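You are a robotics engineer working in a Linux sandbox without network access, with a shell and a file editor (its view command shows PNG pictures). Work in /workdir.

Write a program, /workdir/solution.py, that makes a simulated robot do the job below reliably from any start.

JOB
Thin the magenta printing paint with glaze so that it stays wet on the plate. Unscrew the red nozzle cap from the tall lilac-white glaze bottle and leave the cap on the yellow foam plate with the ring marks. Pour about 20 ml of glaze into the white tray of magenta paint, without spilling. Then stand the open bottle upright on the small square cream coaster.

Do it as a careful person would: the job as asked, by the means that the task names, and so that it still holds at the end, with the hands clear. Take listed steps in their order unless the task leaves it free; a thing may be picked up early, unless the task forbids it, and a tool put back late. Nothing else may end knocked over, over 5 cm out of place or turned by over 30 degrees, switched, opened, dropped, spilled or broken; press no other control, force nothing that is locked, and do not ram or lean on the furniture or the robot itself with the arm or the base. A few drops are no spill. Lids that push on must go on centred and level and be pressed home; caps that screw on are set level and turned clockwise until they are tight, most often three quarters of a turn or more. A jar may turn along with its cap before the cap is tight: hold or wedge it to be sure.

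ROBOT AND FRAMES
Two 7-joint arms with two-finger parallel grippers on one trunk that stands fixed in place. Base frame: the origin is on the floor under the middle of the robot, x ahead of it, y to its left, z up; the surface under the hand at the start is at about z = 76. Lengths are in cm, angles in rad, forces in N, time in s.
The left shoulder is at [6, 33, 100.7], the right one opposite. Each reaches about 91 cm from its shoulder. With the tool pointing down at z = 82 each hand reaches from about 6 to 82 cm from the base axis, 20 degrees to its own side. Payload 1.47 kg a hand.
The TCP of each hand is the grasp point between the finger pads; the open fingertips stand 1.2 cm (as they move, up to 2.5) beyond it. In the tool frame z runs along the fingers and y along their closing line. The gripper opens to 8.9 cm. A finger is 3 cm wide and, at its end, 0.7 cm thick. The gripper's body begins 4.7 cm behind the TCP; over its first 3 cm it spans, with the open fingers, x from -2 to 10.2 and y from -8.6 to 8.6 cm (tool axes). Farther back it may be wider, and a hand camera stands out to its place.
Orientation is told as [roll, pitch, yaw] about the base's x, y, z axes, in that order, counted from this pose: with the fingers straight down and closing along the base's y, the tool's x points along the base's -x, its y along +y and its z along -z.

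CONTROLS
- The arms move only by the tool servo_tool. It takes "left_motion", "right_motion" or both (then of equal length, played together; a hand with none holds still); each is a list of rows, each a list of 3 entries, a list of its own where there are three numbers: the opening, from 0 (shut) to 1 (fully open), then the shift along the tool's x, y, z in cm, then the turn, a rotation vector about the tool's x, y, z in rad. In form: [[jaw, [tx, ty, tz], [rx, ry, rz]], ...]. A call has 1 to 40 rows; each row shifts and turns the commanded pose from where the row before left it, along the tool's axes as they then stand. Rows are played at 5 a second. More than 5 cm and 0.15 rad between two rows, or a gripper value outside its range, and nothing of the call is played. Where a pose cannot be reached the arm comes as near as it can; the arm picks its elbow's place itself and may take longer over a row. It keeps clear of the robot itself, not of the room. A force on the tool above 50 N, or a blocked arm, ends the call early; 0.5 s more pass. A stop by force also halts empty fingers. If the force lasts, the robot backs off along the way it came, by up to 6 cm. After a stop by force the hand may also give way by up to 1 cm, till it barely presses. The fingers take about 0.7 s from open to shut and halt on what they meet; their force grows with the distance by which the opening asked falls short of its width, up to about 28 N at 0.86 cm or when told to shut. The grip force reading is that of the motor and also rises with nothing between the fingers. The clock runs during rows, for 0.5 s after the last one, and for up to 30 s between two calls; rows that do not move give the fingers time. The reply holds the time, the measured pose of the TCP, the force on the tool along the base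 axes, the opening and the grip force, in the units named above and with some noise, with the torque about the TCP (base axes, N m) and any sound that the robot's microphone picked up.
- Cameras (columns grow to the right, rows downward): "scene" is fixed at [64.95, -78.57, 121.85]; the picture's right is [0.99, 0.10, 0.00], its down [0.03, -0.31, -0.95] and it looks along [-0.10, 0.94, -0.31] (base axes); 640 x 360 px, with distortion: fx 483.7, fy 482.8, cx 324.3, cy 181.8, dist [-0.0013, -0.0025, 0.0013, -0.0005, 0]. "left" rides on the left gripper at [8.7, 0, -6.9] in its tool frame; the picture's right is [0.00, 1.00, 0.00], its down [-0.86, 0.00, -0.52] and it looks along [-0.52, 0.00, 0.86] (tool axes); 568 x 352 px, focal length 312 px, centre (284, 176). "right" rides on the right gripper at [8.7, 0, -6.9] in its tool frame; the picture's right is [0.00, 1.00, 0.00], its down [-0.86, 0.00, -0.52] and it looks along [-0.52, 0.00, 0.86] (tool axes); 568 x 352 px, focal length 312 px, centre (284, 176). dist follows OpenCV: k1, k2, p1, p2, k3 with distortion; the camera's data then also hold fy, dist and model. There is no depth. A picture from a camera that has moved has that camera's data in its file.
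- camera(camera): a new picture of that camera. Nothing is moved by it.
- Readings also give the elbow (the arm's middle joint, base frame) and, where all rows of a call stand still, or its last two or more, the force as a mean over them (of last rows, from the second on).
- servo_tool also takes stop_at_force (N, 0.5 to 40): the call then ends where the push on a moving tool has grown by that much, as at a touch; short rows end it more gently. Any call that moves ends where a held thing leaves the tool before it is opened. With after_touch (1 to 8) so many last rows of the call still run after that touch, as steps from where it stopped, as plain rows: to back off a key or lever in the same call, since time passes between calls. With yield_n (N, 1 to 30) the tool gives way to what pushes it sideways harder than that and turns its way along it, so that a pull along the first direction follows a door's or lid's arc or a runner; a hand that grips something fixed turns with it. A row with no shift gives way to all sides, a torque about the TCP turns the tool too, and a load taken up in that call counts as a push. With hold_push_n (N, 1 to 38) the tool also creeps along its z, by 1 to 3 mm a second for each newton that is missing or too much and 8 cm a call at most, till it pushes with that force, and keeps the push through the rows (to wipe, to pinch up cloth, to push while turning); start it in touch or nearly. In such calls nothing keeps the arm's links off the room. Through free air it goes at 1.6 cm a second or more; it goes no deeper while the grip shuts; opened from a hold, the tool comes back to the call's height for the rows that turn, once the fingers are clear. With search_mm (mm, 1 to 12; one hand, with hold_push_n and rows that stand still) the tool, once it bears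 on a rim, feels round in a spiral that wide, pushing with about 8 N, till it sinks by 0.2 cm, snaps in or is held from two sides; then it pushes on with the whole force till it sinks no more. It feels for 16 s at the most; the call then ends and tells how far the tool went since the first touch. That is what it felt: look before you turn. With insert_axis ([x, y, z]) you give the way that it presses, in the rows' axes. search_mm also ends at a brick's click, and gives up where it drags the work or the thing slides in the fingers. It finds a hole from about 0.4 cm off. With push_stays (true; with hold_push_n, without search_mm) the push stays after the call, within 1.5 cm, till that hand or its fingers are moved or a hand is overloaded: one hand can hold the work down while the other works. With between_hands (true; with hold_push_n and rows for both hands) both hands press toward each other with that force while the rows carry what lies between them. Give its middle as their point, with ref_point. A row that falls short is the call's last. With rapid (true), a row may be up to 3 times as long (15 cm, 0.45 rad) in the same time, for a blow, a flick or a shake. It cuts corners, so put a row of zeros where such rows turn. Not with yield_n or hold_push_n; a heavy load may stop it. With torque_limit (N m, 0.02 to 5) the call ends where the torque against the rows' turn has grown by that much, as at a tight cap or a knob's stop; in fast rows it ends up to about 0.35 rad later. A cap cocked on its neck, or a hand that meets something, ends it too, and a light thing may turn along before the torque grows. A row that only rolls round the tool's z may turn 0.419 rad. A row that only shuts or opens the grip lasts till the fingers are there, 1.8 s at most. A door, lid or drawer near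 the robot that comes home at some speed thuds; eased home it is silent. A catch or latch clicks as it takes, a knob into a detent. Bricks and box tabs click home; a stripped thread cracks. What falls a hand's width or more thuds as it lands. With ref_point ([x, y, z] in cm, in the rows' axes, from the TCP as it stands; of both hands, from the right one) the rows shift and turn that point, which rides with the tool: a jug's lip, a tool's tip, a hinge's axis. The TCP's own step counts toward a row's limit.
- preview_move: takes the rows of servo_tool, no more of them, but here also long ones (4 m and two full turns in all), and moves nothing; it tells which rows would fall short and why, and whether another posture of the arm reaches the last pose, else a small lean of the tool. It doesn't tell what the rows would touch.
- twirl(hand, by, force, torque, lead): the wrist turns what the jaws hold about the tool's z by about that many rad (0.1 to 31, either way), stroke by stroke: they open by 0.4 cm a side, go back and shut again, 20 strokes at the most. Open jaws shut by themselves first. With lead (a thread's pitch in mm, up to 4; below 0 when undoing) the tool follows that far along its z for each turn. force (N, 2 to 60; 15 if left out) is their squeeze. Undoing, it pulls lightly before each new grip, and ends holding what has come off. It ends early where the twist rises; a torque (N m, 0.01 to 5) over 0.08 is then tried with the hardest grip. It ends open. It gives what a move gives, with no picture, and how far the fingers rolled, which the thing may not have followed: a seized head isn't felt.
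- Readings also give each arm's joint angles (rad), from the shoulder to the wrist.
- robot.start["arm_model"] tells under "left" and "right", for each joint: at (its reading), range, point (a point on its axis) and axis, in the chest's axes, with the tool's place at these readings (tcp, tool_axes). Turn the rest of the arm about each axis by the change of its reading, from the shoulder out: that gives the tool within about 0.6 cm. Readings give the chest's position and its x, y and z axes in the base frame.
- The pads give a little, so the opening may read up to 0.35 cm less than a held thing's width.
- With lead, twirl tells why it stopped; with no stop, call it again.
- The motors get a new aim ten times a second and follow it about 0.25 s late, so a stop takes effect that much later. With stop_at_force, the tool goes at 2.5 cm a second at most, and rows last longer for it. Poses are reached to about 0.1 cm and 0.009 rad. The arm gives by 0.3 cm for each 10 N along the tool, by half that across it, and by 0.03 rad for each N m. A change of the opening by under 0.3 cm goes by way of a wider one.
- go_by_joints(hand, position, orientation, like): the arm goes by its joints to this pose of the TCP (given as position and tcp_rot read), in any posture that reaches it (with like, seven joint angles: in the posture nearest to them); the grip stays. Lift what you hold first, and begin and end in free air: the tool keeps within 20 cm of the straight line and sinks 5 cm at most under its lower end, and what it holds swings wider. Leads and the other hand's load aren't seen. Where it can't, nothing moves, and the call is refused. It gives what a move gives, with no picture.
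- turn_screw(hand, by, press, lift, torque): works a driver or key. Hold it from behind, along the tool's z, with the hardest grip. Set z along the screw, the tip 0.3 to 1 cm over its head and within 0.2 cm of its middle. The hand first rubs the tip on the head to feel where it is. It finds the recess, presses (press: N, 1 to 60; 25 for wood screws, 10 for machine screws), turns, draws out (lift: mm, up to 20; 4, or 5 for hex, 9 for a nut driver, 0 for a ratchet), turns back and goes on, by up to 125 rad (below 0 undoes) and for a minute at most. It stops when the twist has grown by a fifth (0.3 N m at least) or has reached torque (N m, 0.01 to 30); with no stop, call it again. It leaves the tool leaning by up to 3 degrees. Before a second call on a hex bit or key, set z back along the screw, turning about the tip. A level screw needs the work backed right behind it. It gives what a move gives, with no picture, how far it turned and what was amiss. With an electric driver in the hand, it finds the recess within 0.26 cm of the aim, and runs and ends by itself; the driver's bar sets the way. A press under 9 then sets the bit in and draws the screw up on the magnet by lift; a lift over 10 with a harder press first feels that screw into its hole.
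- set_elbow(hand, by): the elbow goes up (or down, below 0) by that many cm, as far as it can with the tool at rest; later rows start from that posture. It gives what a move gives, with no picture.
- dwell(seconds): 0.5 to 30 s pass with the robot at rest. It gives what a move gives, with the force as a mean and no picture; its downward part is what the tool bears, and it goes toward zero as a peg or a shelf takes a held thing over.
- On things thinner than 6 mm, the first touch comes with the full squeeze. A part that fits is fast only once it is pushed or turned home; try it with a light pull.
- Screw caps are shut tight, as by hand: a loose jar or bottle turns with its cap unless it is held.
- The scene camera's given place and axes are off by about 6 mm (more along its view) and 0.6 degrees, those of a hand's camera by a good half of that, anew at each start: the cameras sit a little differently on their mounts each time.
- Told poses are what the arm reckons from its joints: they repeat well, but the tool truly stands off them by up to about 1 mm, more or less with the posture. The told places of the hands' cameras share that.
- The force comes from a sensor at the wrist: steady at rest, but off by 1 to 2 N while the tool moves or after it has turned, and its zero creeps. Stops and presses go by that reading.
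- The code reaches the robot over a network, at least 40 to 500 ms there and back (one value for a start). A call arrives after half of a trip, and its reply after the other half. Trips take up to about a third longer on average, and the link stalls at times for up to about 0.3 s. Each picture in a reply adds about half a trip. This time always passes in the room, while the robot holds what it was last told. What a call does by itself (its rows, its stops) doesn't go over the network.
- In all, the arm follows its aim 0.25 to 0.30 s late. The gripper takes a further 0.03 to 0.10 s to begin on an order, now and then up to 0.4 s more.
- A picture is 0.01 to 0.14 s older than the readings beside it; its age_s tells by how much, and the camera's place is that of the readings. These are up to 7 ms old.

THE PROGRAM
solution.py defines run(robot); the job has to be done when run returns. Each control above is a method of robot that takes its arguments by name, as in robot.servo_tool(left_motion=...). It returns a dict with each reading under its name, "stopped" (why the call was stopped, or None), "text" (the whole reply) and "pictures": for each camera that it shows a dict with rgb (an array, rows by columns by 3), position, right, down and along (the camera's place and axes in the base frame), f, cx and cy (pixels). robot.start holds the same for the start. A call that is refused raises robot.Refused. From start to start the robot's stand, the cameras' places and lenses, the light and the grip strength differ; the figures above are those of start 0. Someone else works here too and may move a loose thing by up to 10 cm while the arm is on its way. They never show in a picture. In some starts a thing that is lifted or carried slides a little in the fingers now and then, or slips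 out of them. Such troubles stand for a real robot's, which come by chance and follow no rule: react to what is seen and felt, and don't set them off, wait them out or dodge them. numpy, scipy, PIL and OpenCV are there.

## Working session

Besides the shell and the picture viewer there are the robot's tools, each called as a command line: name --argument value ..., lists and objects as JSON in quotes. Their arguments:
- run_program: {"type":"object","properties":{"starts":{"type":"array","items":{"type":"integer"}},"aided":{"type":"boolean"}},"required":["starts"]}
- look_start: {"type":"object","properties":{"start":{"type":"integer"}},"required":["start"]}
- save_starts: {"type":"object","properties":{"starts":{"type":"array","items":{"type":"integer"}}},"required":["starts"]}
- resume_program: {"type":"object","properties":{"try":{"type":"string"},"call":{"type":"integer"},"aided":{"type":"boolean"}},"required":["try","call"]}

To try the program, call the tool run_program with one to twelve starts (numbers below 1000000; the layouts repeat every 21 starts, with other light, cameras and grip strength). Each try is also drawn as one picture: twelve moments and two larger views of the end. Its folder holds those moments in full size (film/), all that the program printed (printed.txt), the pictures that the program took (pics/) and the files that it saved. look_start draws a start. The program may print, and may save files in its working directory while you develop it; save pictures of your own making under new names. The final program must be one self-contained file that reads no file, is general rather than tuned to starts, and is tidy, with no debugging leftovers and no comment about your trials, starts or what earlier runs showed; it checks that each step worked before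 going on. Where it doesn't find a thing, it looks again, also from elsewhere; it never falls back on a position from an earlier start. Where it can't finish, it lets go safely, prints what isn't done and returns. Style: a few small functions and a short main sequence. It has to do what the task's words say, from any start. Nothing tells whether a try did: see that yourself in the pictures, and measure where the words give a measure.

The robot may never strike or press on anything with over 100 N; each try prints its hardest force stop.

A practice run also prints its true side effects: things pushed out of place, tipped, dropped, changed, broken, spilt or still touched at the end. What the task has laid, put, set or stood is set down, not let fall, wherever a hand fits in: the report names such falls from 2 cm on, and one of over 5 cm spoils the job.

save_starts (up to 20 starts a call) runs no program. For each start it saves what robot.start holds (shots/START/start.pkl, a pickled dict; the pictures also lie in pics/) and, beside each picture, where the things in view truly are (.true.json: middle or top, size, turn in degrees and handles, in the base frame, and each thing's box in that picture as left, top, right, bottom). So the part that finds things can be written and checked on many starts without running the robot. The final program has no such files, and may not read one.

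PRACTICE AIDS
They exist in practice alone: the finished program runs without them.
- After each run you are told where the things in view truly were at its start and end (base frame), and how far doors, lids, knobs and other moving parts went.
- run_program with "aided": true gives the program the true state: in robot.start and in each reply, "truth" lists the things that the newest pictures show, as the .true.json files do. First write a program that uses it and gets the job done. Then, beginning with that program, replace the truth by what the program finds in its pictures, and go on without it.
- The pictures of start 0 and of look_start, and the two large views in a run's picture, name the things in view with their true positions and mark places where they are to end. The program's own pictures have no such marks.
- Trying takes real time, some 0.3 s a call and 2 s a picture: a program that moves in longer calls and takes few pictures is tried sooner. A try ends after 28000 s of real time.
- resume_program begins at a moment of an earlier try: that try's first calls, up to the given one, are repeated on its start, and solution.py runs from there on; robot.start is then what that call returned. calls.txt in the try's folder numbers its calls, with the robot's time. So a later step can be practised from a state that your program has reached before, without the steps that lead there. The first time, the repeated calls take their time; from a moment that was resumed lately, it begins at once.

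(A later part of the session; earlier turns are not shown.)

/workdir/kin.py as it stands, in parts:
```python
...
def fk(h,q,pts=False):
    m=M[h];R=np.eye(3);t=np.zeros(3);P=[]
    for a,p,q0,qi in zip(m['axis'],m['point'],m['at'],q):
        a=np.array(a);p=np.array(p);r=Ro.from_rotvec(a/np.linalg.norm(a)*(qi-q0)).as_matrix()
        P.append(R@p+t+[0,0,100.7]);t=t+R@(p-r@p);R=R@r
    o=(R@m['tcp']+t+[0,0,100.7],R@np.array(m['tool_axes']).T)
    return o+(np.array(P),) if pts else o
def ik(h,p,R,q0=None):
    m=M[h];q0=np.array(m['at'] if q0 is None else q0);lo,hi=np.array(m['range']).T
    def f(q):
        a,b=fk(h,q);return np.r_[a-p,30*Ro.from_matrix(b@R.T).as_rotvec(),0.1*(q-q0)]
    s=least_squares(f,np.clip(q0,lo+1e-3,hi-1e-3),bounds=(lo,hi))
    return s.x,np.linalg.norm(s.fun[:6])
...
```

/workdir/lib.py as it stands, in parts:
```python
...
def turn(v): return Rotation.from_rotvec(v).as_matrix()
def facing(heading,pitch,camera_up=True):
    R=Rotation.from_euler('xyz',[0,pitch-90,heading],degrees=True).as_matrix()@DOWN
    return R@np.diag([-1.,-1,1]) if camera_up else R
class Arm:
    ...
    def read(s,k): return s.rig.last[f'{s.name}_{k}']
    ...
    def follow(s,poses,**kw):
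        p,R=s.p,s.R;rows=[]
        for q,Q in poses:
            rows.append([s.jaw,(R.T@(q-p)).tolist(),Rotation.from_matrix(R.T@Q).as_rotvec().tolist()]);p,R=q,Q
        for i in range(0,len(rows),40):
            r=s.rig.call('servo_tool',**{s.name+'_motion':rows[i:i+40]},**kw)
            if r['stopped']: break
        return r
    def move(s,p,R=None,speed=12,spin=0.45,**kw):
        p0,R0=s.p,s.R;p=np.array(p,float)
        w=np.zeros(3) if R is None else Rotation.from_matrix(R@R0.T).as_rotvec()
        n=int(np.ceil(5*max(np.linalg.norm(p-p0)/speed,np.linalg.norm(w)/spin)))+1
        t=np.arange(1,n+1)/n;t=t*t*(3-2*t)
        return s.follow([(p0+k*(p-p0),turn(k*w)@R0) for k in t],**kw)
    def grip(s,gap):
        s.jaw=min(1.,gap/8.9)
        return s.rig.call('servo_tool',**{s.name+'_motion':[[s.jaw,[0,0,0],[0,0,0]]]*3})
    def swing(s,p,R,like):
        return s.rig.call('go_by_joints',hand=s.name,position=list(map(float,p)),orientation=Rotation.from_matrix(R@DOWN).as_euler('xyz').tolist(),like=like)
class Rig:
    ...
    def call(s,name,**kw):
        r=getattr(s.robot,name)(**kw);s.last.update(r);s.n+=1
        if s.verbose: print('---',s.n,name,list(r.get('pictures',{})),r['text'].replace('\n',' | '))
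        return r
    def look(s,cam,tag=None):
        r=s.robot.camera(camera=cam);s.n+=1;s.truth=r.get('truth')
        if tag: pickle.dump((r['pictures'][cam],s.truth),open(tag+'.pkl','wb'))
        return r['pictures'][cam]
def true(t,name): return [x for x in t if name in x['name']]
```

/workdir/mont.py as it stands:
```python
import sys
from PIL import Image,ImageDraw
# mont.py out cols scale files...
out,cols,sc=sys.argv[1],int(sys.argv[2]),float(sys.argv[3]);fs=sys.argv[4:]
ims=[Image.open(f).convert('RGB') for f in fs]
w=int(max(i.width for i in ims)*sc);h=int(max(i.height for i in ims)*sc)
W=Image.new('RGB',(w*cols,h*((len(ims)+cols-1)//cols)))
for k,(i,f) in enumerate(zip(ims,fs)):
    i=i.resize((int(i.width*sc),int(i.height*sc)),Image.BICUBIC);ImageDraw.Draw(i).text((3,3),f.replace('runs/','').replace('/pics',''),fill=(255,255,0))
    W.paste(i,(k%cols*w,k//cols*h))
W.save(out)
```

```bash
cd /workdir; python3 - <<'E'
s=open('lib.py').read()
s=s.replace("""print('---',s.n,name,list(r.get('pictures',{})),r['text'].replace('\\n',' | '))""","""
            h=kw.get('hand') or ('left' if 'left_motion' in kw else 'right');o='left' if h=='right' else 'right'
            print('---',s.n,name,h,' | '.join(l.replace(h+'_','') for l in r['text'].split('\\n') if not l.startswith((o,'chest',h+' joints'))))""")
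open('lib.py','w').write(s)
E
cat > e2.py <<'E'
def unit(h): return np.array([np.cos(np.radians(h)),np.sin(np.radians(h)),0])
def run(robot):
    g=Rig(robot);L,Rr=g.left,g.right
    tr=robot.start['truth']
    b=np.array(true(tr,'bottle')[0]['centre']);b[2]=76
    for a in (g.left,g.right):
        a.move([58,a.side*22,108],facing(-a.side*55,15),speed=15,spin=0.45)
        g.look(a.name,'far_'+a.name)
    a=g.left if b[1]>0 else g.right
    h=np.degrees(np.arctan2(b[1]-33*a.side,b[0]-6))-a.side*22;u=unit(h);R=facing(h,16)
    G=b+12*UP
    a.move(G-9*u+5*UP,R);g.look(a.name,'near')
    a.move(G-0.3*u,R,speed=6,stop_at_force=6)
    a.grip(0);g.look('scene')
    a.move(G-0.3*u+6*UP,R,speed=5)
    S=np.array([45,b[1]+1.5,88]);h=-a.side*95;R=facing(h,16);u=unit(h)
    a.move(S+4*UP-0.3*u,R)
    a.move(S-0.6*UP-0.3*u,R,speed=2,stop_at_force=4)
    a.grip(8.9)
    a.move(S-1.5*UP-0.5*u,facing(h,3));g.call('dwell',seconds=5);a.grip(0);g.look('right','hold');g.look('scene')
    c=np.array(true(g.truth,'bottle')[0]['centre']);c[2]=94.8;print(c)
    L.move(c+5*UP,facing(-90,90));g.look('left','top1')
    L.move(c+5*UP,facing(0,90));g.look('left','top2')
    L.move(c+5*UP,facing(90,90));g.look('left','top3')
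    L.grip(4.2)
    L.move(c,speed=4,stop_at_force=5);g.look('left','top4');g.look('scene');g.look('right')
    r=g.call('twirl',hand='left',by=-20,force=25,torque=1.5,lead=-3)
    print({k:v for k,v in r.items() if k not in('text','truth')})
    g.look('left','top5');g.look('scene');print([x for x in g.truth if 'cap' in x['name'] or 'bottle' in x['name']]);g.look('right')
E
cat lib.py e2.py > solution.py
```

```text
(no output)
```

run_program --starts '[5]' --aided true

```text
start 5: the program ran to its end; ended at 106 s after 33 calls; force stops 0; side effects: glaze bottle is still touched; glaze bottle/cap is still touched; picture: runs/003_start5/film.png
truly, at the start (base frame, cm): glaze bottle middle [87.7, -1.7, 84.7], turned -86.0 degrees; paint tray middle [40.0, -13.0, 77.0], turned -90.0 degrees; blank pulpboard coaster middle [40.0, 10.0, 76.1], turned -90.0 degrees
truly, at the end (base frame, cm): glaze bottle middle [45.0, -0.1, 84.7], turned -34.0 degrees; paint tray middle [40.0, -13.0, 77.0], turned -90.0 degrees; blank pulpboard coaster middle [40.0, 10.0, 76.1], turned -90.0 degrees; nozzle cap middle [44.9, -0.2, 94.6], turned -4.0 degrees; craft foam plate middle [58.6, -6.2, 76.3], turned -90.0 degrees; paint tray middle [55.5, -28.5, 77.0], turned -88.0 degrees; gel printing plate middle [61.7, 24.5, 76.6], turned -90.0 degrees; tape dispenser middle [85.3, 12.8, 79.1], turned -78.0 degrees
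time_s: 65.2 | position: [45.01, -0.06, 99.78] | tcp_rot: [-0.002, 0.0, -1.572] | contact_force: [-0.6, -0.1, -0.3] | wrist_torque: [0.07, -0.04, -0.14] | finger_gap: 8.89 | grasp_force: 0.1 | joint angles: [0.983, 0.127, -0.297, 1.805, 0.04, 1.216, 2.243] | elbow: [12.11, 26.6, 129.11]
--- 25 servo_tool left time_s: 67.8 | position: [45.01, -0.06, 99.78] | tcp_rot: [-0.002, 0.0, -1.574] | contact_force: [-0.6, -0.1, -0.6] | mean force: [-0.54, -0.16, -0.45] | wrist_torque: [0.08, -0.05, -0.14] | finger_gap: 4.2 | grasp_force: 0.1 | joint angles: [0.983, 0.127, -0.297, 1.805, 0.04, 1.216, 2.243] | elbow: [12.11, 26.6, 129.11]
--- 26 servo_tool left time_s: 70.9 | position: [45.0, -0.13, 94.82] | tcp_rot: [-0.002, 0.0, -1.574] | contact_force: [0.2, 0.0, 0.1] | wrist_torque: [-0.02, 0.04, 0.0] | finger_gap: 4.2 | grasp_force: 0.0 | joint angles: [1.072, 0.169, -0.391, 1.904, 0.073, 1.082, 2.22] | elbow: [12.4, 25.39, 128.8]
--- 30 twirl left time_s: 103.8 | position: [44.96, -0.07, 95.65] | tcp_rot: [0.004, 0.0, -1.052] | contact_force: [0.0, 0.2, 0.1] | wrist_torque: [-0.04, -0.01, 0.04] | finger_gap: 2.62 | grasp_force: 27.8 | joint angles: [0.852, 0.145, -0.155, 1.897, 0.021, 1.098, 2.779] | elbow: [12.81, 26.49, 128.87] | fingers rolled: -6.807 | strokes: 3 | stopped: it has come off its thread and is still held
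{'stopped': 'it has come off its thread and is still held', 'time_s': 103.8, 'left_position': [44.96, -0.07, 95.65], 'left_tcp_rot': [0.004, 0.0, -1.052], 'left_contact_force': [0.0, 0.2, 0.1], 'left_wrist_torque': [-0.04, -0.01, 0.04], 'left_finger_gap': 2.62, 'left_grasp_force': 27.8, 'left_joint angles': [0.852, 0.145, -0.155, 1.897, 0.021, 1.098, 2.779], 'left_elbow': [12.81, 26.49, 128.87], 'right_position': [44.98, -0.65, 86.55], 'right_tcp_rot': [-0.052, 1.52, -1.531], 'right_contact_force': [-0.1, -0.4, 0.0], 'right_wrist_torque': [0.03, 0.02, 0.0], 'right_finger_gap': 4.65, 'right_grasp_force': 27.7, 'right_joint angles': [2.094, -1.543, -1.852, 2.354, 0.253, 0.375, -2.049], 'right_elbow': [25.01, -55.89, 100.1], 'chest position': [0.01, -0.02, 100.72], 'chest axes': [[1.0, 0.0, 0.0], [0.0, 1.0, 0.0], [0.0, 0.0, 1.0]], 'fingers rolled': -6.807, 'strokes': 3, 'pictures': {}}
[{'name': 'glaze bottle', 'centre': [45.0, -0.1, 84.7], 'size': [4.8, 4.8, 17.4], 'yaw': -34.0, 'tilt': 0, 'foot_top_z': [76.0, 93.4]}, {'name': 'nozzle cap', 'centre': [44.9, -0.2, 94.6], 'size': [2.7, 2.7, 3.0], 'yaw': -4.0, 'tilt': 0, 'foot_top_z': [93.1, 96.1]}]
```

```bash
cd /workdir; R=runs/003_start5; grep -e '^---' $R/printed.txt | sed 's/| wrist_torque[^|]*//; s/| grasp_force[^|]*//;s/| tcp_rot[^|]*//' | head -15| cut -c1-260; cat $R/calls.txt | tail -5; python3 mont.py pics/m.png 3 1 $(ls $R/pics/*.png | tail -14 | sed -n '1,6p;8,9p;10p;12,14p')
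```

```text
--- 1 servo_tool left time_s: 6.5 | position: [57.99, 21.99, 107.98] | contact_force: [-0.4, 0.1, -0.5] | finger_gap: 8.89 | joint angles: [0.998, -0.302, -1.005, 2.304, 1.471, 0.771, -2.098] | elbow: [6.51, 40.51, 129.5]
--- 3 servo_tool right time_s: 13.6 | position: [58.02, -22.05, 108.0] | contact_force: [-0.5, 0.1, -0.3] | finger_gap: 8.89 | joint angles: [1.306, -0.564, -1.194, 2.32, 1.26, 0.511, -2.026] | elbow: [7.0, -47.8, 126.5]
--- 5 servo_tool right time_s: 18.0 | position: [81.07, -7.84, 92.81] | contact_force: [-0.8, -0.1, -0.4] | finger_gap: 8.89 | joint angles: [2.786, -1.093, -2.073, 1.314, 1.684, 0.021, -2.634] | elbow: [33.1, -38.2, 112.01]
--- 7 servo_tool right time_s: 23.7 | position: [87.44, -1.87, 88.11] | contact_force: [0.1, -0.5, 0.2] | finger_gap: 8.89 | joint angles: [3.063, -1.454, -2.026, 0.929, 0.391, -0.017, -1.58] | elbow: [35.6, -30.6, 101.8]
--- 8 servo_tool right time_s: 26.1 | position: [87.46, -1.91, 88.1] | contact_force: [0.3, -0.4, 0.1] | mean force: [0.17, -0.2, 0.03] | finger_gap: 4.65 | joint angles: [3.061, -1.456, -2.019, 0.927, 0.391, -0.017, -1.585] | elbow: [35.7, -30.7, 101.81]
--- 10 servo_tool right time_s: 29.1 | position: [87.48, -1.92, 93.93] | contact_force: [0.2, 0.1, -2.9] | finger_gap: 4.65 | joint angles: [3.06, -1.311, -2.122, 0.979, 0.421, 0.002, -1.452] | elbow: [35.3, -30.9, 105.59]
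--- 11 servo_tool right time_s: 33.8 | position: [45.06, -0.68, 91.97] | contact_force: [0.7, -0.4, -3.0] | finger_gap: 4.65 | joint angles: [2.093, -1.201, -1.676, 2.421, 0.321, 0.328, -1.824] | elbow: [24.2, -54.29, 110.79]
--- 12 servo_tool right time_s: 37.2 | position: [45.01, -0.46, 88.11] | contact_force: [0.1, 0.0, 0.0] | finger_gap: 4.65 | joint angles: [2.138, -1.265, -1.768, 2.407, 0.284, 0.295, -1.888] | elbow: [25.49, -54.1, 108.5] | stopped in row 12 (right hand): the
--- 13 servo_tool right time_s: 39.2 | position: [45.04, -0.55, 88.11] | contact_force: [-0.3, 0.2, -0.1] | mean force: [-0.1, 0.1, -0.09] | finger_gap: 8.86 | joint angles: [2.136, -1.262, -1.768, 2.405, 0.286, 0.3, -1.883] | elbow: [25.5, -54.09, 108.6]
--- 14 servo_tool right time_s: 41.0 | position: [44.99, -0.66, 86.52] | contact_force: [0.0, -0.2, 0.3] | finger_gap: 8.86 | joint angles: [2.094, -1.543, -1.854, 2.354, 0.255, 0.375, -2.051] | elbow: [25.01, -55.89, 100.1]
--- 15 dwell right time_s: 46.9 | position: [44.99, -0.66, 86.54] | contact_force: [0.1, 0.2, 0.0] | mean force: [0.12, 0.18, 0.08] | finger_gap: 8.86 | joint angles: [2.094, -1.541, -1.852, 2.354, 0.255, 0.375, -2.051] | elbow: [25.01, -55.89, 100.1]
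--- 16 servo_tool right time_s: 48.9 | position: [45.02, -0.66, 86.55] | contact_force: [0.2, 0.3, 0.1] | mean force: [0.2, 0.22, 0.13] | finger_gap: 4.69 | joint angles: [2.094, -1.541, -1.852, 2.354, 0.255, 0.377, -2.049] | elbow: [25.01, -55.89, 100.1]
--- 19 servo_tool left time_s: 54.5 | position: [45.07, -0.16, 99.81] | contact_force: [-0.4, 0.1, -0.3] | finger_gap: 8.89 | joint angles: [0.902, 0.129, -0.211, 1.799, 0.028, 1.22, -0.885] | elbow: [12.32, 26.71, 129.09]
--- 21 servo_tool left time_s: 59.9 | position: [44.94, -0.06, 99.78] | contact_force: [-0.5, -0.1, -0.4] | finger_gap: 8.89 | joint angles: [0.942, 0.124, -0.251, 1.808, 0.03, 1.215, 0.679] | elbow: [12.11, 26.8, 129.2]
--- 23 servo_tool left time_s: 65.2 | position: [45.01, -0.06, 99.78] | contact_force: [-0.6, -0.1, -0.3] | finger_gap: 8.89 | joint angles: [0.983, 0.127, -0.297, 1.805, 0.04, 1.216, 2.243] | elbow: [12.11, 26.6, 129.11]
29 72.6 s camera
30 103.8 s twirl
31 104.2 s camera
32 104.8 s camera
33 105.5 s camera
```

View /workdir/pics/m.png

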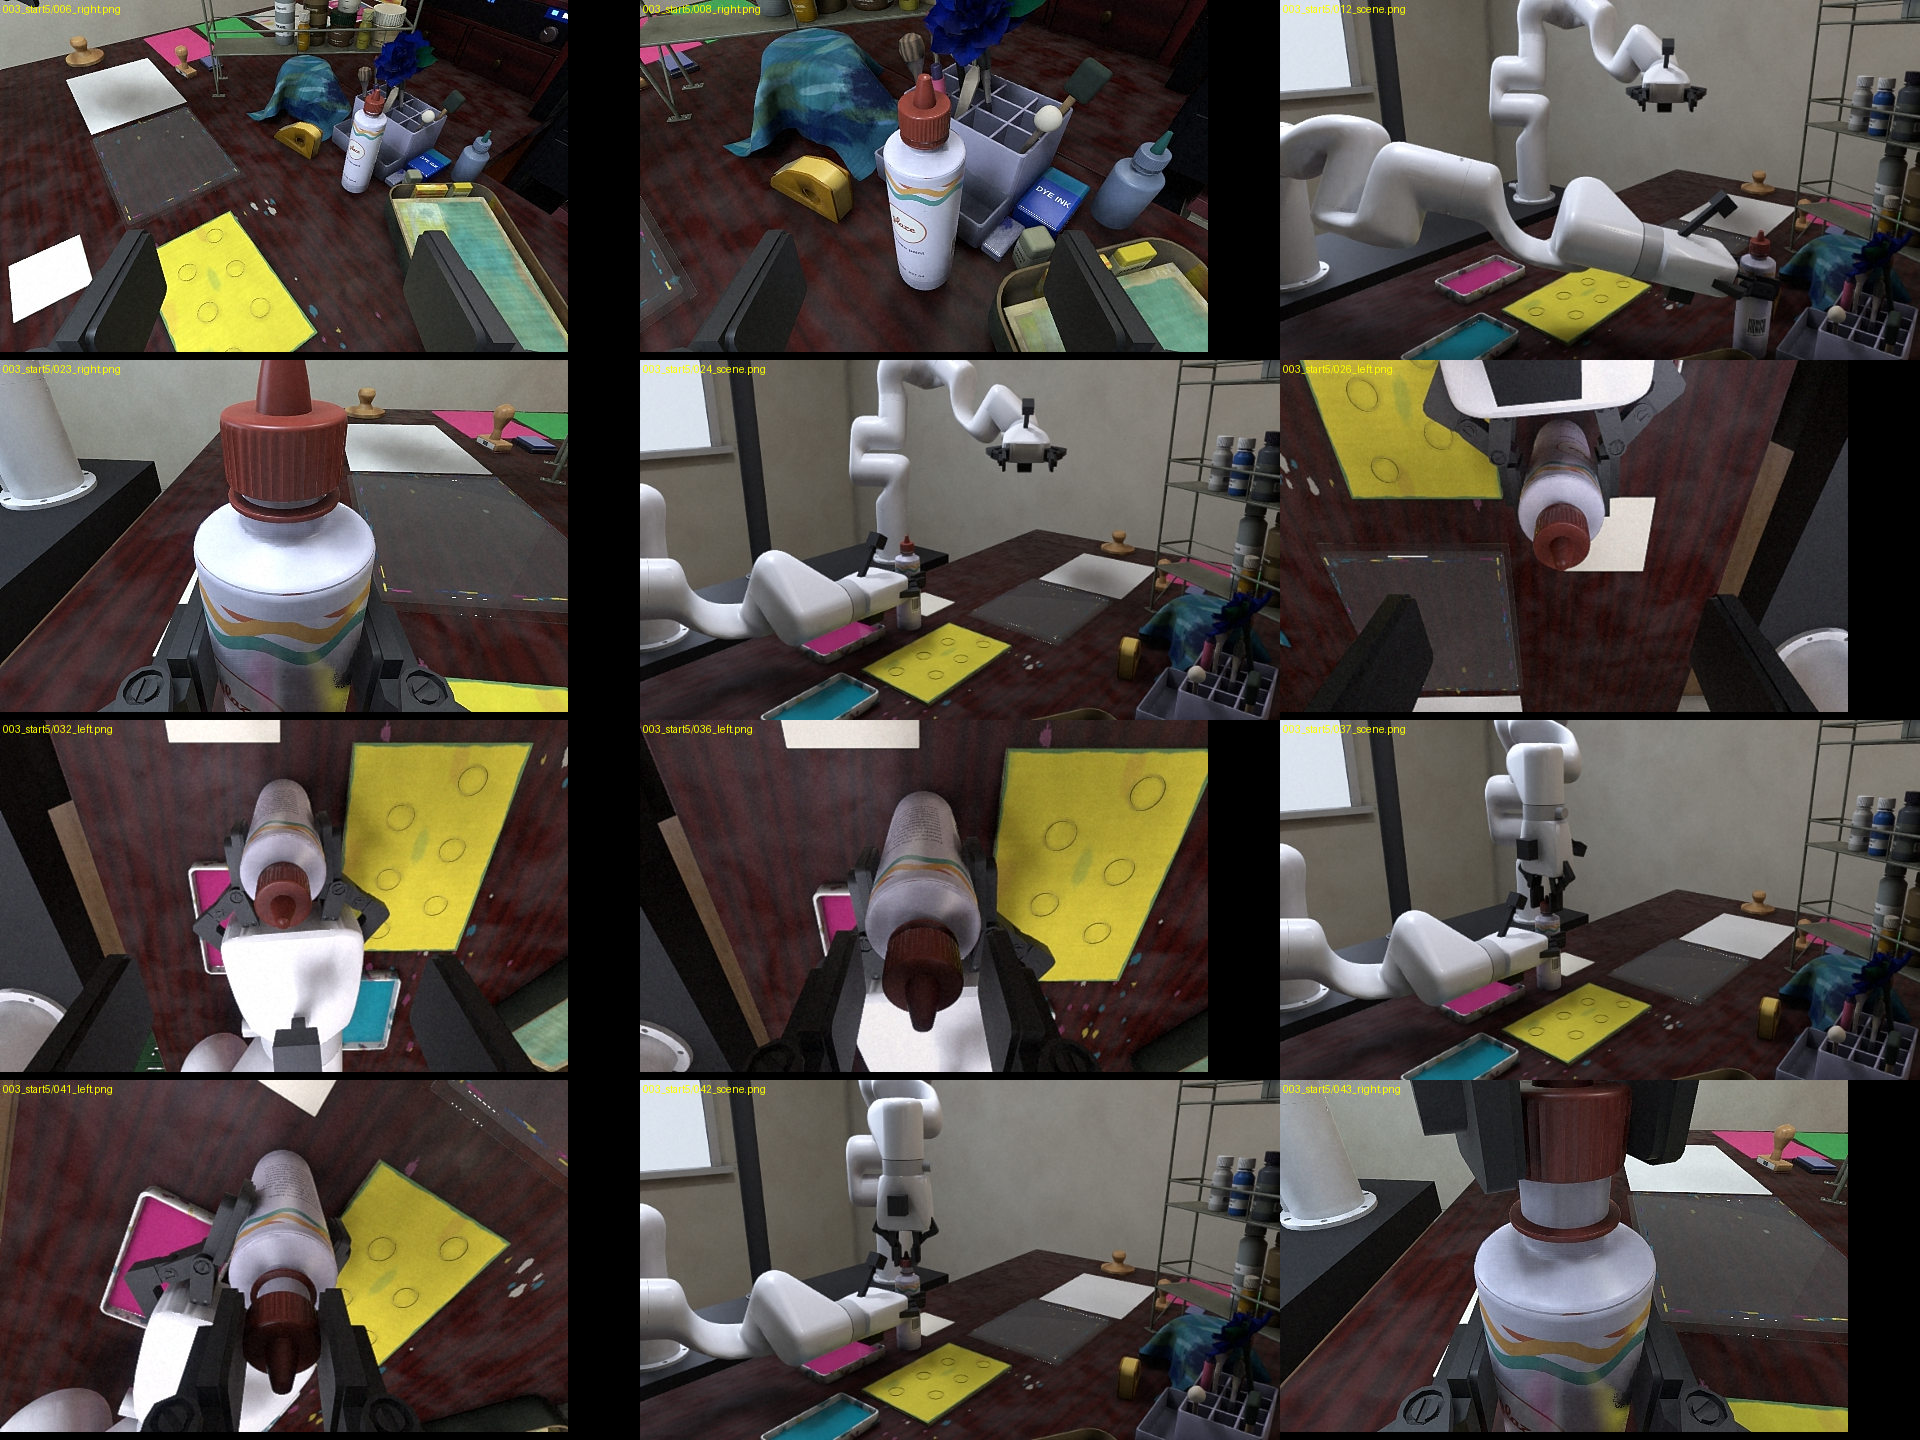

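```bash
cd /workdir; cat >> lib.py <<'E'
def unit(h): return np.array([np.cos(np.radians(h)),np.sin(np.radians(h)),0])
def aim(target,heading,pitch,dist):
    "tcp pose that puts the target on the optical axis"
    R=facing(heading,pitch)
    return np.array(target)-R@(np.array([8.7,0,-6.9])+dist*np.array([-0.52,0,0.854])),R
E
cat > e3.py <<'E'
def run(robot):
    g=Rig(robot);L,Rr=g.left,g.right
    L.move(L.p+3*UP,speed=3);g.look('right','open')
    L.move([58.6,-6.2,98],facing(150,90),spin=0.45)
    L.move([58.6,-6.2,81])
    L.move([58.6,-6.2,78.6],speed=1,stop_at_force=3);g.look('left','capdown')
    L.grip(5)
    L.move([58.6,-6.2,86]);g.look('left','capleft');print([x for x in g.truth if 'cap' in x['name'] or 'bottle' in x['name']])
    L.grip(8.9)
    L.move([58.6,-0,103])
    R=facing(-90,59)
    L.move([50,10,108],facing(-120,80))
    L.move(*aim([45,-0.1,93.4],-90,59,17));g.look('left','into')
    L.move(*aim([45,-0.1,93.4],-90,45,17));g.look('left','into2')
    L.move([42,14,104],facing(-90,25))
    g.call('set_elbow',hand='right',by=30);g.look('scene')
    p=Rr.p
    for i in range(2):
        Rr.grip(6);g.call('dwell',seconds=6);g.call('dwell',seconds=6)
        Rr.grip(0);Rr.move(p+1*UP,speed=2);g.call('dwell',seconds=6);g.call('dwell',seconds=6)
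        if i==0: Rr.move(p,speed=2)
E
cat lib.py e3.py > solution.py
```

```text
(no output)
```

resume_program --try "003_start5" --call 30 --aided true

```text
start 5: the program ran to its end; ended at 204 s after 34 calls; force stops 0; side effects: glaze bottle is still touched; picture: runs/004_start5/film.png
truly, at the start (base frame, cm): glaze bottle middle [87.7, -1.7, 84.7], turned -86.0 degrees; paint tray middle [40.0, -13.0, 77.0], turned -90.0 degrees; blank pulpboard coaster middle [40.0, 10.0, 76.1], turned -90.0 degrees
truly, at the end (base frame, cm): glaze bottle middle [45.0, -0.1, 85.7], turned -34.0 degrees; paint tray middle [40.0, -13.0, 77.0], turned -90.0 degrees; blank pulpboard coaster middle [40.0, 10.0, 76.1], turned -90.0 degrees; nozzle cap middle [58.7, -6.3, 78.2], turned 26.0 degrees; craft foam plate middle [58.6, -6.2, 76.3], turned -90.0 degrees; paint tray middle [55.5, -28.5, 77.0], turned -88.0 degrees; gel printing plate middle [61.7, 24.5, 76.6], turned -90.0 degrees; tape dispenser middle [85.3, 12.8, 79.1], turned -78.0 degrees
gap: 4.65 | grasp_force: 27.6 | joint angles: [2.672, -0.665, -2.419, 2.238, 1.433, 1.117, -2.744] | elbow: [26.4, -39.5, 121.3]
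--- 28 servo_tool right time_s: 172.8 | position: [45.06, -0.61, 86.56] | tcp_rot: [-0.024, 1.52, -1.504] | contact_force: [-0.1, -0.1, -0.2] | mean force: [0.02, -0.06, -0.64] | wrist_torque: [0.03, 0.01, -0.02] | finger_gap: 5.98 | grasp_force: 0.1 | joint angles: [2.672, -0.663, -2.419, 2.238, 1.433, 1.117, -2.744] | elbow: [26.4, -39.5, 121.3]
--- 29 dwell right time_s: 179.8 | position: [45.06, -0.61, 86.56] | tcp_rot: [-0.024, 1.52, -1.503] | contact_force: [0.1, -0.1, -0.1] | mean force: [0.03, 0.03, -0.09] | wrist_torque: [0.03, 0.01, 0.01] | finger_gap: 5.98 | grasp_force: 0.0 | joint angles: [2.672, -0.663, -2.419, 2.238, 1.433, 1.117, -2.744] | elbow: [26.4, -39.5, 121.3]
--- 30 dwell right time_s: 186.7 | position: [45.06, -0.61, 86.56] | tcp_rot: [-0.024, 1.52, -1.503] | contact_force: [0.1, 0.1, 0.0] | mean force: [0.03, 0.05, -0.02] | wrist_torque: [0.0, 0.0, 0.02] | finger_gap: 5.98 | grasp_force: 0.0 | joint angles: [2.672, -0.663, -2.419, 2.238, 1.433, 1.117, -2.744] | elbow: [26.4, -39.5, 121.3]
--- 31 servo_tool right time_s: 188.6 | position: [45.06, -0.61, 86.56] | tcp_rot: [-0.025, 1.52, -1.504] | contact_force: [0.1, 0.1, 0.0] | mean force: [0.0, 0.02, 0.04] | wrist_torque: [0.02, 0.01, 0.02] | finger_gap: 4.65 | grasp_force: 27.8 | joint angles: [2.672, -0.663, -2.419, 2.238, 1.433, 1.117, -2.744] | elbow: [26.4, -39.5, 121.3]
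--- 32 servo_tool right time_s: 190.3 | position: [45.04, -0.67, 87.57] | tcp_rot: [-0.026, 1.52, -1.505] | contact_force: [0.3, 0.1, -3.0] | wrist_torque: [0.02, 0.0, 0.04] | finger_gap: 4.65 | grasp_force: 27.4 | joint angles: [2.604, -0.663, -2.344, 2.25, 1.412, 1.084, -2.719] | elbow: [25.91, -40.5, 121.5]
--- 33 dwell right time_s: 197.3 | position: [45.04, -0.66, 87.57] | tcp_rot: [-0.028, 1.52, -1.506] | contact_force: [0.2, -0.2, -3.0] | mean force: [0.11, -0.07, -3.14] | wrist_torque: [0.02, 0.0, 0.03] | finger_gap: 4.65 | grasp_force: 27.8 | joint angles: [2.604, -0.663, -2.346, 2.25, 1.412, 1.084, -2.719] | elbow: [25.91, -40.5, 121.5]
--- 34 dwell right time_s: 204.2 | position: [45.04, -0.66, 87.57] | tcp_rot: [-0.028, 1.52, -1.506] | contact_force: [0.3, 0.0, -3.0] | mean force: [0.21, -0.14, -2.97] | wrist_torque: [0.01, 0.0, 0.05] | finger_gap: 4.65 | grasp_force: 27.9 | joint angles: [2.604, -0.663, -2.346, 2.25, 1.412, 1.084, -2.719] | elbow: [25.91, -40.5, 121.5]
```

```bash
cd /workdir; R=runs/004_start5; grep -e '^---' $R/printed.txt | sed 's/| wrist_torque[^|]*//; s/| grasp_force[^|]*//;s/| tcp_rot[^|]*//;s/| joint an[^|]*//' | cut -c1-210; cat $R/calls.txt | tail -3; python3 mont.py pics/m.png 3 1 $(ls $R/pics/*.png | tail -6)
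```

```text
--- 1 servo_tool left time_s: 105.9 | position: [44.88, 0.01, 98.71] | contact_force: [0.0, 0.0, -0.1] | finger_gap: 2.62 | elbow: [12.29, 27.0, 129.2]
--- 3 servo_tool left time_s: 109.1 | position: [58.66, -6.24, 98.0] | contact_force: [0.3, 0.4, 0.1] | finger_gap: 2.62 | elbow: [21.89, 14.92, 118.21]
--- 4 servo_tool left time_s: 111.8 | position: [58.66, -6.16, 80.94] | contact_force: [0.2, 0.0, 0.2] | finger_gap: 2.62 | elbow: [21.81, 12.4, 115.3]
--- 5 servo_tool left time_s: 115.0 | position: [58.64, -6.19, 79.28] | contact_force: [-0.5, 0.1, 0.8] | finger_gap: 2.62 | elbow: [22.0, 12.11, 114.59] | stopped in row 12 (left hand): the force on the tool c
--- 7 servo_tool left time_s: 117.4 | position: [58.66, -6.2, 79.28] | contact_force: [0.0, -0.3, -0.1] | mean force: [-0.04, -0.22, -0.01] | finger_gap: 4.97 | elbow: [22.0, 12.11, 114.59]
--- 8 servo_tool left time_s: 119.3 | position: [58.52, -6.22, 85.99] | contact_force: [0.1, -0.1, 0.0] | finger_gap: 4.97 | elbow: [21.28, 13.29, 116.88]
--- 10 servo_tool left time_s: 121.8 | position: [58.51, -6.22, 85.99] | contact_force: [-0.1, -0.2, -0.1] | mean force: [0.06, -0.08, 0.01] | finger_gap: 8.86 | elbow: [21.3, 13.2, 116.92]
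--- 11 servo_tool left time_s: 124.5 | position: [58.57, -0.0, 102.96] | contact_force: [0.0, 0.0, -0.1] | finger_gap: 8.86 | elbow: [20.41, 17.9, 121.91]
--- 12 servo_tool left time_s: 127.1 | position: [55.89, 3.22, 104.62] | contact_force: [0.3, 0.5, -0.2] | finger_gap: 8.86 | elbow: [20.7, 8.89, 110.19] | left hand out of reach, approached as far as the arm c
--- 13 servo_tool left time_s: 128.7 | position: [55.69, 3.16, 104.45] | contact_force: [0.2, 0.0, 0.0] | finger_gap: 8.86 | elbow: [20.9, 8.8, 109.8] | left hand out of reach, approached as far as the arm can:
--- 15 servo_tool left time_s: 130.9 | position: [55.53, 3.19, 104.31] | contact_force: [0.1, -0.1, 0.2] | finger_gap: 8.86 | elbow: [20.7, 8.7, 109.6] | left hand out of reach, approached as far as the arm can
--- 17 servo_tool left time_s: 132.9 | position: [55.23, 3.06, 104.16] | contact_force: [0.1, -0.2, 0.1] | finger_gap: 8.86 | elbow: [20.99, 8.7, 109.11] | left hand out of reach, approached as far as the arm c
--- 18 set_elbow right time_s: 135.3 | position: [45.07, -0.65, 86.54] | contact_force: [-0.3, -0.1, -0.1] | finger_gap: 4.65 | elbow: [25.79, -35.3, 122.81] | right hand out of reach, approached as far as the 
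--- 20 servo_tool right time_s: 137.8 | position: [45.04, -0.63, 86.54] | contact_force: [0.1, -0.2, -0.1] | mean force: [0.03, -0.15, -0.25] | finger_gap: 5.98 | elbow: [25.79, -35.3, 122.81]
--- 21 dwell right time_s: 144.8 | position: [45.04, -0.63, 86.54] | contact_force: [-0.1, -0.2, -0.1] | mean force: [-0.05, -0.17, -0.12] | finger_gap: 5.98 | elbow: [25.79, -35.3, 122.81]
--- 22 dwell right time_s: 151.7 | position: [45.04, -0.63, 86.54] | contact_force: [0.0, -0.2, -0.2] | mean force: [-0.09, -0.2, -0.16] | finger_gap: 5.98 | elbow: [25.79, -35.3, 122.81]
--- 23 servo_tool right time_s: 153.6 | position: [45.04, -0.63, 86.54] | contact_force: [-0.1, -0.2, -0.1] | mean force: [-0.01, -0.25, -0.17] | finger_gap: 4.65 | elbow: [25.79, -35.3, 122.81]
--- 24 servo_tool right time_s: 155.4 | position: [45.01, -0.7, 87.5] | contact_force: [0.0, -0.3, -3.3] | finger_gap: 4.65 | elbow: [25.5, -37.19, 122.8]
--- 25 dwell right time_s: 162.3 | position: [45.03, -0.69, 87.51] | contact_force: [0.0, 0.0, -2.9] | mean force: [-0.08, -0.04, -3.03] | finger_gap: 4.65 | elbow: [25.48, -37.1, 122.77]
--- 26 dwell right time_s: 169.3 | position: [45.03, -0.69, 87.51] | contact_force: [0.0, -0.1, -2.9] | mean force: [-0.04, -0.06, -2.94] | finger_gap: 4.65 | elbow: [25.48, -37.1, 122.77]
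--- 27 servo_tool right time_s: 171.1 | position: [45.07, -0.6, 86.57] | contact_force: [-0.2, 0.0, -2.8] | finger_gap: 4.65 | elbow: [26.4, -39.5, 121.3]
--- 28 servo_tool right time_s: 172.8 | position: [45.06, -0.61, 86.56] | contact_force: [-0.1, -0.1, -0.2] | mean force: [0.02, -0.06, -0.64] | finger_gap: 5.98 | elbow: [26.4, -39.5, 121.3]
--- 29 dwell right time_s: 179.8 | position: [45.06, -0.61, 86.56] | contact_force: [0.1, -0.1, -0.1] | mean force: [0.03, 0.03, -0.09] | finger_gap: 5.98 | elbow: [26.4, -39.5, 121.3]
--- 30 dwell right time_s: 186.7 | position: [45.06, -0.61, 86.56] | contact_force: [0.1, 0.1, 0.0] | mean force: [0.03, 0.05, -0.02] | finger_gap: 5.98 | elbow: [26.4, -39.5, 121.3]
--- 31 servo_tool right time_s: 188.6 | position: [45.06, -0.61, 86.56] | contact_force: [0.1, 0.1, 0.0] | mean force: [0.0, 0.02, 0.04] | finger_gap: 4.65 | elbow: [26.4, -39.5, 121.3]
--- 32 servo_tool right time_s: 190.3 | position: [45.04, -0.67, 87.57] | contact_force: [0.3, 0.1, -3.0] | finger_gap: 4.65 | elbow: [25.91, -40.5, 121.5]
--- 33 dwell right time_s: 197.3 | position: [45.04, -0.66, 87.57] | contact_force: [0.2, -0.2, -3.0] | mean force: [0.11, -0.07, -3.14] | finger_gap: 4.65 | elbow: [25.91, -40.5, 121.5]
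--- 34 dwell right time_s: 204.2 | position: [45.04, -0.66, 87.57] | contact_force: [0.3, 0.0, -3.0] | mean force: [0.21, -0.14, -2.97] | finger_gap: 4.65 | elbow: [25.91, -40.5, 121.5]
62 190.3 s servo_tool
63 197.3 s dwell
64 204.2 s dwell
```

View /workdir/pics/m.png

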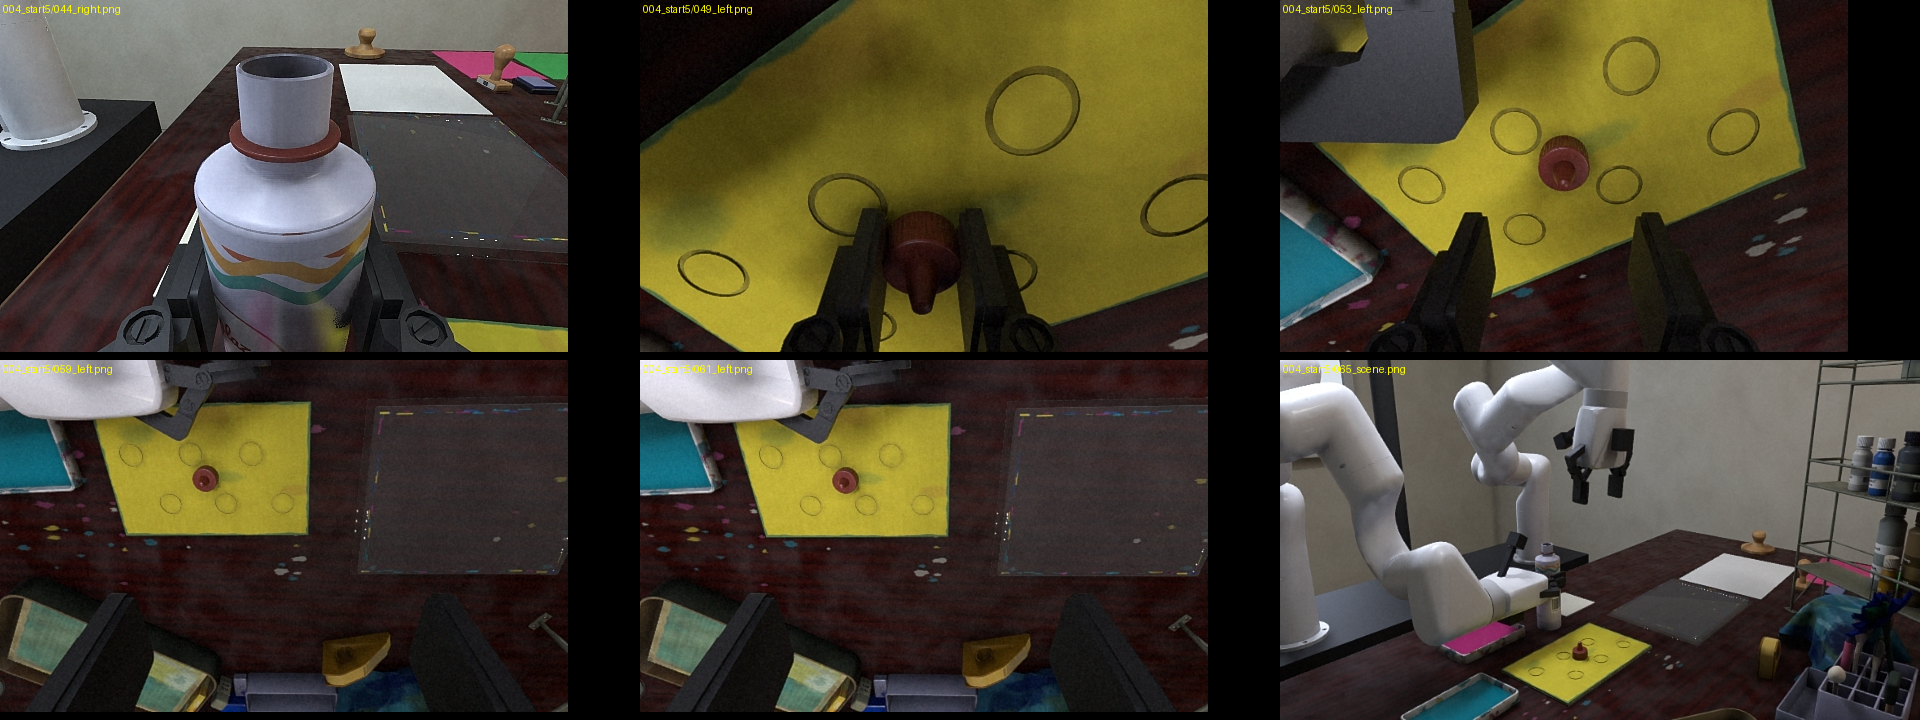

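```bash
cd /workdir; cat > k4.py <<'E'
from kin import *
from lib import facing,aim
for h,p,R,q0 in [('right',[60,-22,108],facing(45,15),[-.8,.7,1.1,2.3,0.9,.3,-1.7]),('right',[58,-24,108],facing(55,15),[-.8,.7,1.1,2.3,0.9,.3,-1.7]),('right',[45,-10,93],facing(100,3),[-.5,.8,.8,2.3,1.2,1.1,-2.5]),('left',*aim([40,-13,80],-100,5,22),[-.5,.8,.8,2.3,1.2,1.1,-2.5])]:
    q,e=ik(h,np.array(p),R,q0);print(h,p,q.round(2).tolist(),e,fk(h,q,True)[2][3:5].round(0).tolist())
print(fk('right',[2.094, -1.541, -1.852, 2.354, 0.255, 0.375, -2.051],True)[2])
E
python3 k4.py
cat > e4.py <<'E'
def run(robot):
    g=Rig(robot);L,Rr=g.left,g.right
    tr=robot.start['truth']
    b=np.array(true(tr,'bottle')[0]['centre']);b[2]=76
    tray=np.array([40,b[1]-11.3,76]);plate=np.array([58.6,b[1]-4.5,76.7])
    a=Rr
    a.swing([58,-24,108],facing(55,15),[-.8,.55,1.0,2.3,1.3,.4,-2.1]);g.look('right','far_right')
    h=np.degrees(np.arctan2(b[1]-33*a.side,b[0]-6))-a.side*22;u=unit(h);R=facing(h,16)
    G=b+12*UP
    a.move(G-9*u+5*UP,R,speed=15);g.look(a.name,'near')
    a.move(G-0.3*u,R,speed=8)
    a.grip(0)
    a.move(G-0.3*u+6*UP,R,speed=8)
    S=np.array([45,b[1]+1.5,88]);h=-a.side*100;R=facing(h,16);u=unit(h)
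    a.move(S+3*UP-0.3*u,R)
    a.move(S-0.6*UP-0.3*u,R,speed=2,stop_at_force=4)
    a.grip(7)
    a.move(S-1.5*UP-0.5*u,facing(h,3));a.grip(0);g.look('right','hold')
    c=np.array(true(g.truth,'bottle')[0]['centre']);c[2]=94.8;print(c)
    L.jaw=0.5
    L.move(c+8*UP,facing(-90,90),speed=15);g.look('left','top1')
    L.move(c,speed=8)
    j=L.read('joint angles')[6]
    r=g.call('twirl',hand='left',by=-20,force=25,torque=1.5,lead=-3)
    L.move(L.p+4*UP,speed=5)
    L.move(plate+22*UP,facing(-90,90))
    L.move(plate+4*UP,speed=15)
    L.move(plate+2*UP,speed=1.5,stop_at_force=3)
    L.grip(8.9)
    L.move(plate+25*UP+[2,6,0],speed=15)
    L.move(*aim(c-1.4*UP,-90,59,17));g.look('left','into')
    L.move([45,c[1]+15,102],facing(-100,25))
    p0,R0=a.p,a.R;d=unit(0);Rz=turn([0,0,np.radians(-10)]);lip0=c-1.4*UP+1.1*unit(10)
    def pose(th):
        T=turn(np.cross(UP,d)*np.radians(th))@Rz;t=np.radians(th)
        lip=tray-1*d+UP*max(3+17.4*np.cos(t)+1.3*np.sin(t),9.5)
        return lip+T@(p0-lip0),T@R0
    a.move(p0+3*UP,speed=5);a.move(*pose(0),speed=8)
    a.follow([pose(t) for t in np.linspace(0,36,10)[1:]])
    L.move(*aim(tray+4*UP,-100,5,24));g.look('scene');g.look('left','p36');g.look('right')
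    print('PREPOUR',g.n,p0,R0,lip0)
    last=36
    for th in [46,54,60,64,68,71,74,76,78,80,82]:
        a.follow([pose(t) for t in np.linspace(last,th,5)[1:]]);last=th
        g.look('left','p%d'%th)
    g.look('right');g.look('scene')
    a.follow([pose(t) for t in np.linspace(82,36,9)[1:]]);g.look('left','after');print(g.truth)
E
cat lib.py e4.py > solution.py
```

```text
right [60, -22, 108] [-1.56, 0.94, 1.92, 2.4, 0.87, -0.08, -1.75] 0.0006805951443350224 [[11.0, -56.0, 119.0], [38.0, -33.0, 116.0]]
right [58, -24, 108] [-1.73, 0.88, 1.89, 2.37, 0.77, 0.3, -1.72] 0.0007772337943982968 [[8.0, -55.0, 121.0], [38.0, -39.0, 115.0]]
right [45, -10, 93] [-0.78, 0.49, 0.8, 2.26, 1.17, 1.35, -2.54] 0.00024319353798974588 [[21.0, -42.0, 125.0], [45.0, -35.0, 101.0]]
left [42.015 -1.572 83.766] [-0.51, 0.79, 0.83, 2.24, 1.32, 0.97, -2.76] 0.00020352956506240112 [[28.0, 41.0, 119.0], [43.0, 23.0, 93.0]]
[[  6.    -33.    100.7  ]
 [  6.    -33.    100.7  ]
 [ 20.635 -58.367 101.572]
 [ 25.027 -55.88  100.119]
 [ 40.577 -25.655  91.308]
 [ 40.577 -25.655  91.308]
 [ 46.43  -15.585  87.292]]
```

run_program --starts '[4]' --aided true

```text
start 4: the program ran to its end; ended at 116 s after 60 calls; force stops 0; side effects: glaze bottle is still touched; picture: runs/005_start4/film.png
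truly, at the start (base frame, cm): glaze bottle middle [87.7, -6.7, 84.7], turned -86.0 degrees; paint tray middle [40.0, -18.0, 77.0], turned -90.0 degrees; blank pulpboard coaster middle [40.0, 5.0, 76.1], turned -90.0 degrees; gel printing plate middle [61.7, 19.5, 76.6], turned -90.0 degrees; paint tray middle [55.5, -33.5, 77.0], turned -88.0 degrees; craft foam plate middle [58.6, -11.2, 76.3], turned -90.0 degrees
truly, at the end (base frame, cm): glaze bottle middle [33.0, -17.9, 87.5], turned -42.0 degrees; paint tray middle [40.0, -18.0, 77.0], turned -90.0 degrees; blank pulpboard coaster middle [40.0, 5.0, 76.1], turned -90.0 degrees; nozzle cap middle [38.5, -17.9, 95.0], turned -8.0 degrees; craft foam plate middle [58.6, -11.2, 76.3], turned -90.0 degrees; paint tray middle [55.5, -33.5, 77.0], turned -88.0 degrees; gel printing plate middle [61.7, 19.5, 76.6], turned -90.0 degrees; tape dispenser middle [85.3, 7.8, 79.1], turned -78.0 degrees
| finger_gap: 4.67 | grasp_force: 28.2 | joint angles: [-0.595, 0.398, 0.22, 2.623, 1.117, 1.534, -1.662] | elbow: [19.89, -41.0, 125.71]
--- 51 servo_tool right time_s: 107.1 | position: [32.12, -18.51, 85.22] | tcp_rot: [-1.553, 0.201, -3.079] | contact_force: [-0.2, 0.5, -2.8] | wrist_torque: [-0.04, -0.1, -0.01] | finger_gap: 4.67 | grasp_force: 27.6 | joint angles: [-0.59, 0.389, 0.218, 2.621, 1.115, 1.541, -1.609] | elbow: [19.8, -40.89, 125.9]
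--- 53 servo_tool right time_s: 109.4 | position: [32.06, -18.51, 85.44] | tcp_rot: [-1.559, 0.171, -3.081] | contact_force: [0.0, 0.5, -2.7] | wrist_torque: [-0.05, -0.1, 0.01] | finger_gap: 4.67 | grasp_force: 27.7 | joint angles: [-0.59, 0.384, 0.216, 2.623, 1.114, 1.548, -1.58] | elbow: [19.7, -40.8, 125.9]
--- 55 servo_tool right time_s: 111.6 | position: [32.07, -18.53, 85.65] | tcp_rot: [-1.56, 0.14, -3.08] | contact_force: [0.0, 0.5, -2.8] | wrist_torque: [-0.03, -0.1, 0.01] | finger_gap: 4.67 | grasp_force: 27.3 | joint angles: [-0.588, 0.377, 0.215, 2.625, 1.114, 1.553, -1.545] | elbow: [19.6, -40.7, 125.98]
--- 59 servo_tool right time_s: 115.7 | position: [34.06, -18.43, 89.03] | tcp_rot: [-1.485, 0.931, -3.04] | contact_force: [-0.2, -0.1, -2.9] | wrist_torque: [-0.01, -0.08, -0.02] | finger_gap: 4.67 | grasp_force: 27.6 | joint angles: [-0.621, 0.22, 0.271, 2.642, 1.164, 1.578, -2.215] | elbow: [16.0, -38.5, 128.2]
[{'name': 'glaze bottle', 'centre': [33.0, -17.9, 87.5], 'size': [4.8, 4.8, 17.4], 'yaw': -42.0, 'tilt': 36, 'foot_top_z': [78.5, 96.5]}, {'name': 'paint tray', 'centre': [40.0, -18.0, 77.0], 'size': [14.5, 9.0, 2.0], 'yaw': -90.0, 'tilt': 0, 'foot_top_z': [76.0, 78.0]}, {'name': 'blank pulpboard coaster', 'centre': [40.0, 5.0, 76.1], 'size': [9.5, 9.5, 0.3], 'yaw': -90.0, 'tilt': 0, 'foot_top_z': [76.0, 76.3]}, {'name': 'nozzle cap', 'centre': [38.5, -17.9, 95.0], 'size': [2.7, 2.7, 3.0], 'yaw': -8.0, 'tilt': 36, 'foot_top_z': [92.9, 97.1]}, {'name': 'craft foam plate', 'centre': [58.6, -11.2, 76.3], 'size': [22.9, 15.2, 0.7], 'yaw': -90.0, 'tilt': 0, 'foot_top_z': [76.0, 76.7]}, {'name': 'paint tray', 'centre': [55.5, -33.5, 77.0], 'size': [14.5, 9.0, 2.0], 'yaw': -88.0, 'tilt': 0, 'foot_top_z': [76.0, 78.0]}, {'name': 'gel printing plate', 'centre':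 [61.7, 19.5, 76.6], 'size': [27.0, 21.6, 1.2], 'yaw': -90.0, 'tilt': 0, 'foot_top_z': [76.0, 77.2]}, {'name': 'tape dispenser', 'centre': [85.3, 7.8, 79.1], 'size': [10.8, 2.6, 6.3], 'yaw': -78.0, 'tilt': 0, 'foot_top_z': [76.0, 82.3]}]
```

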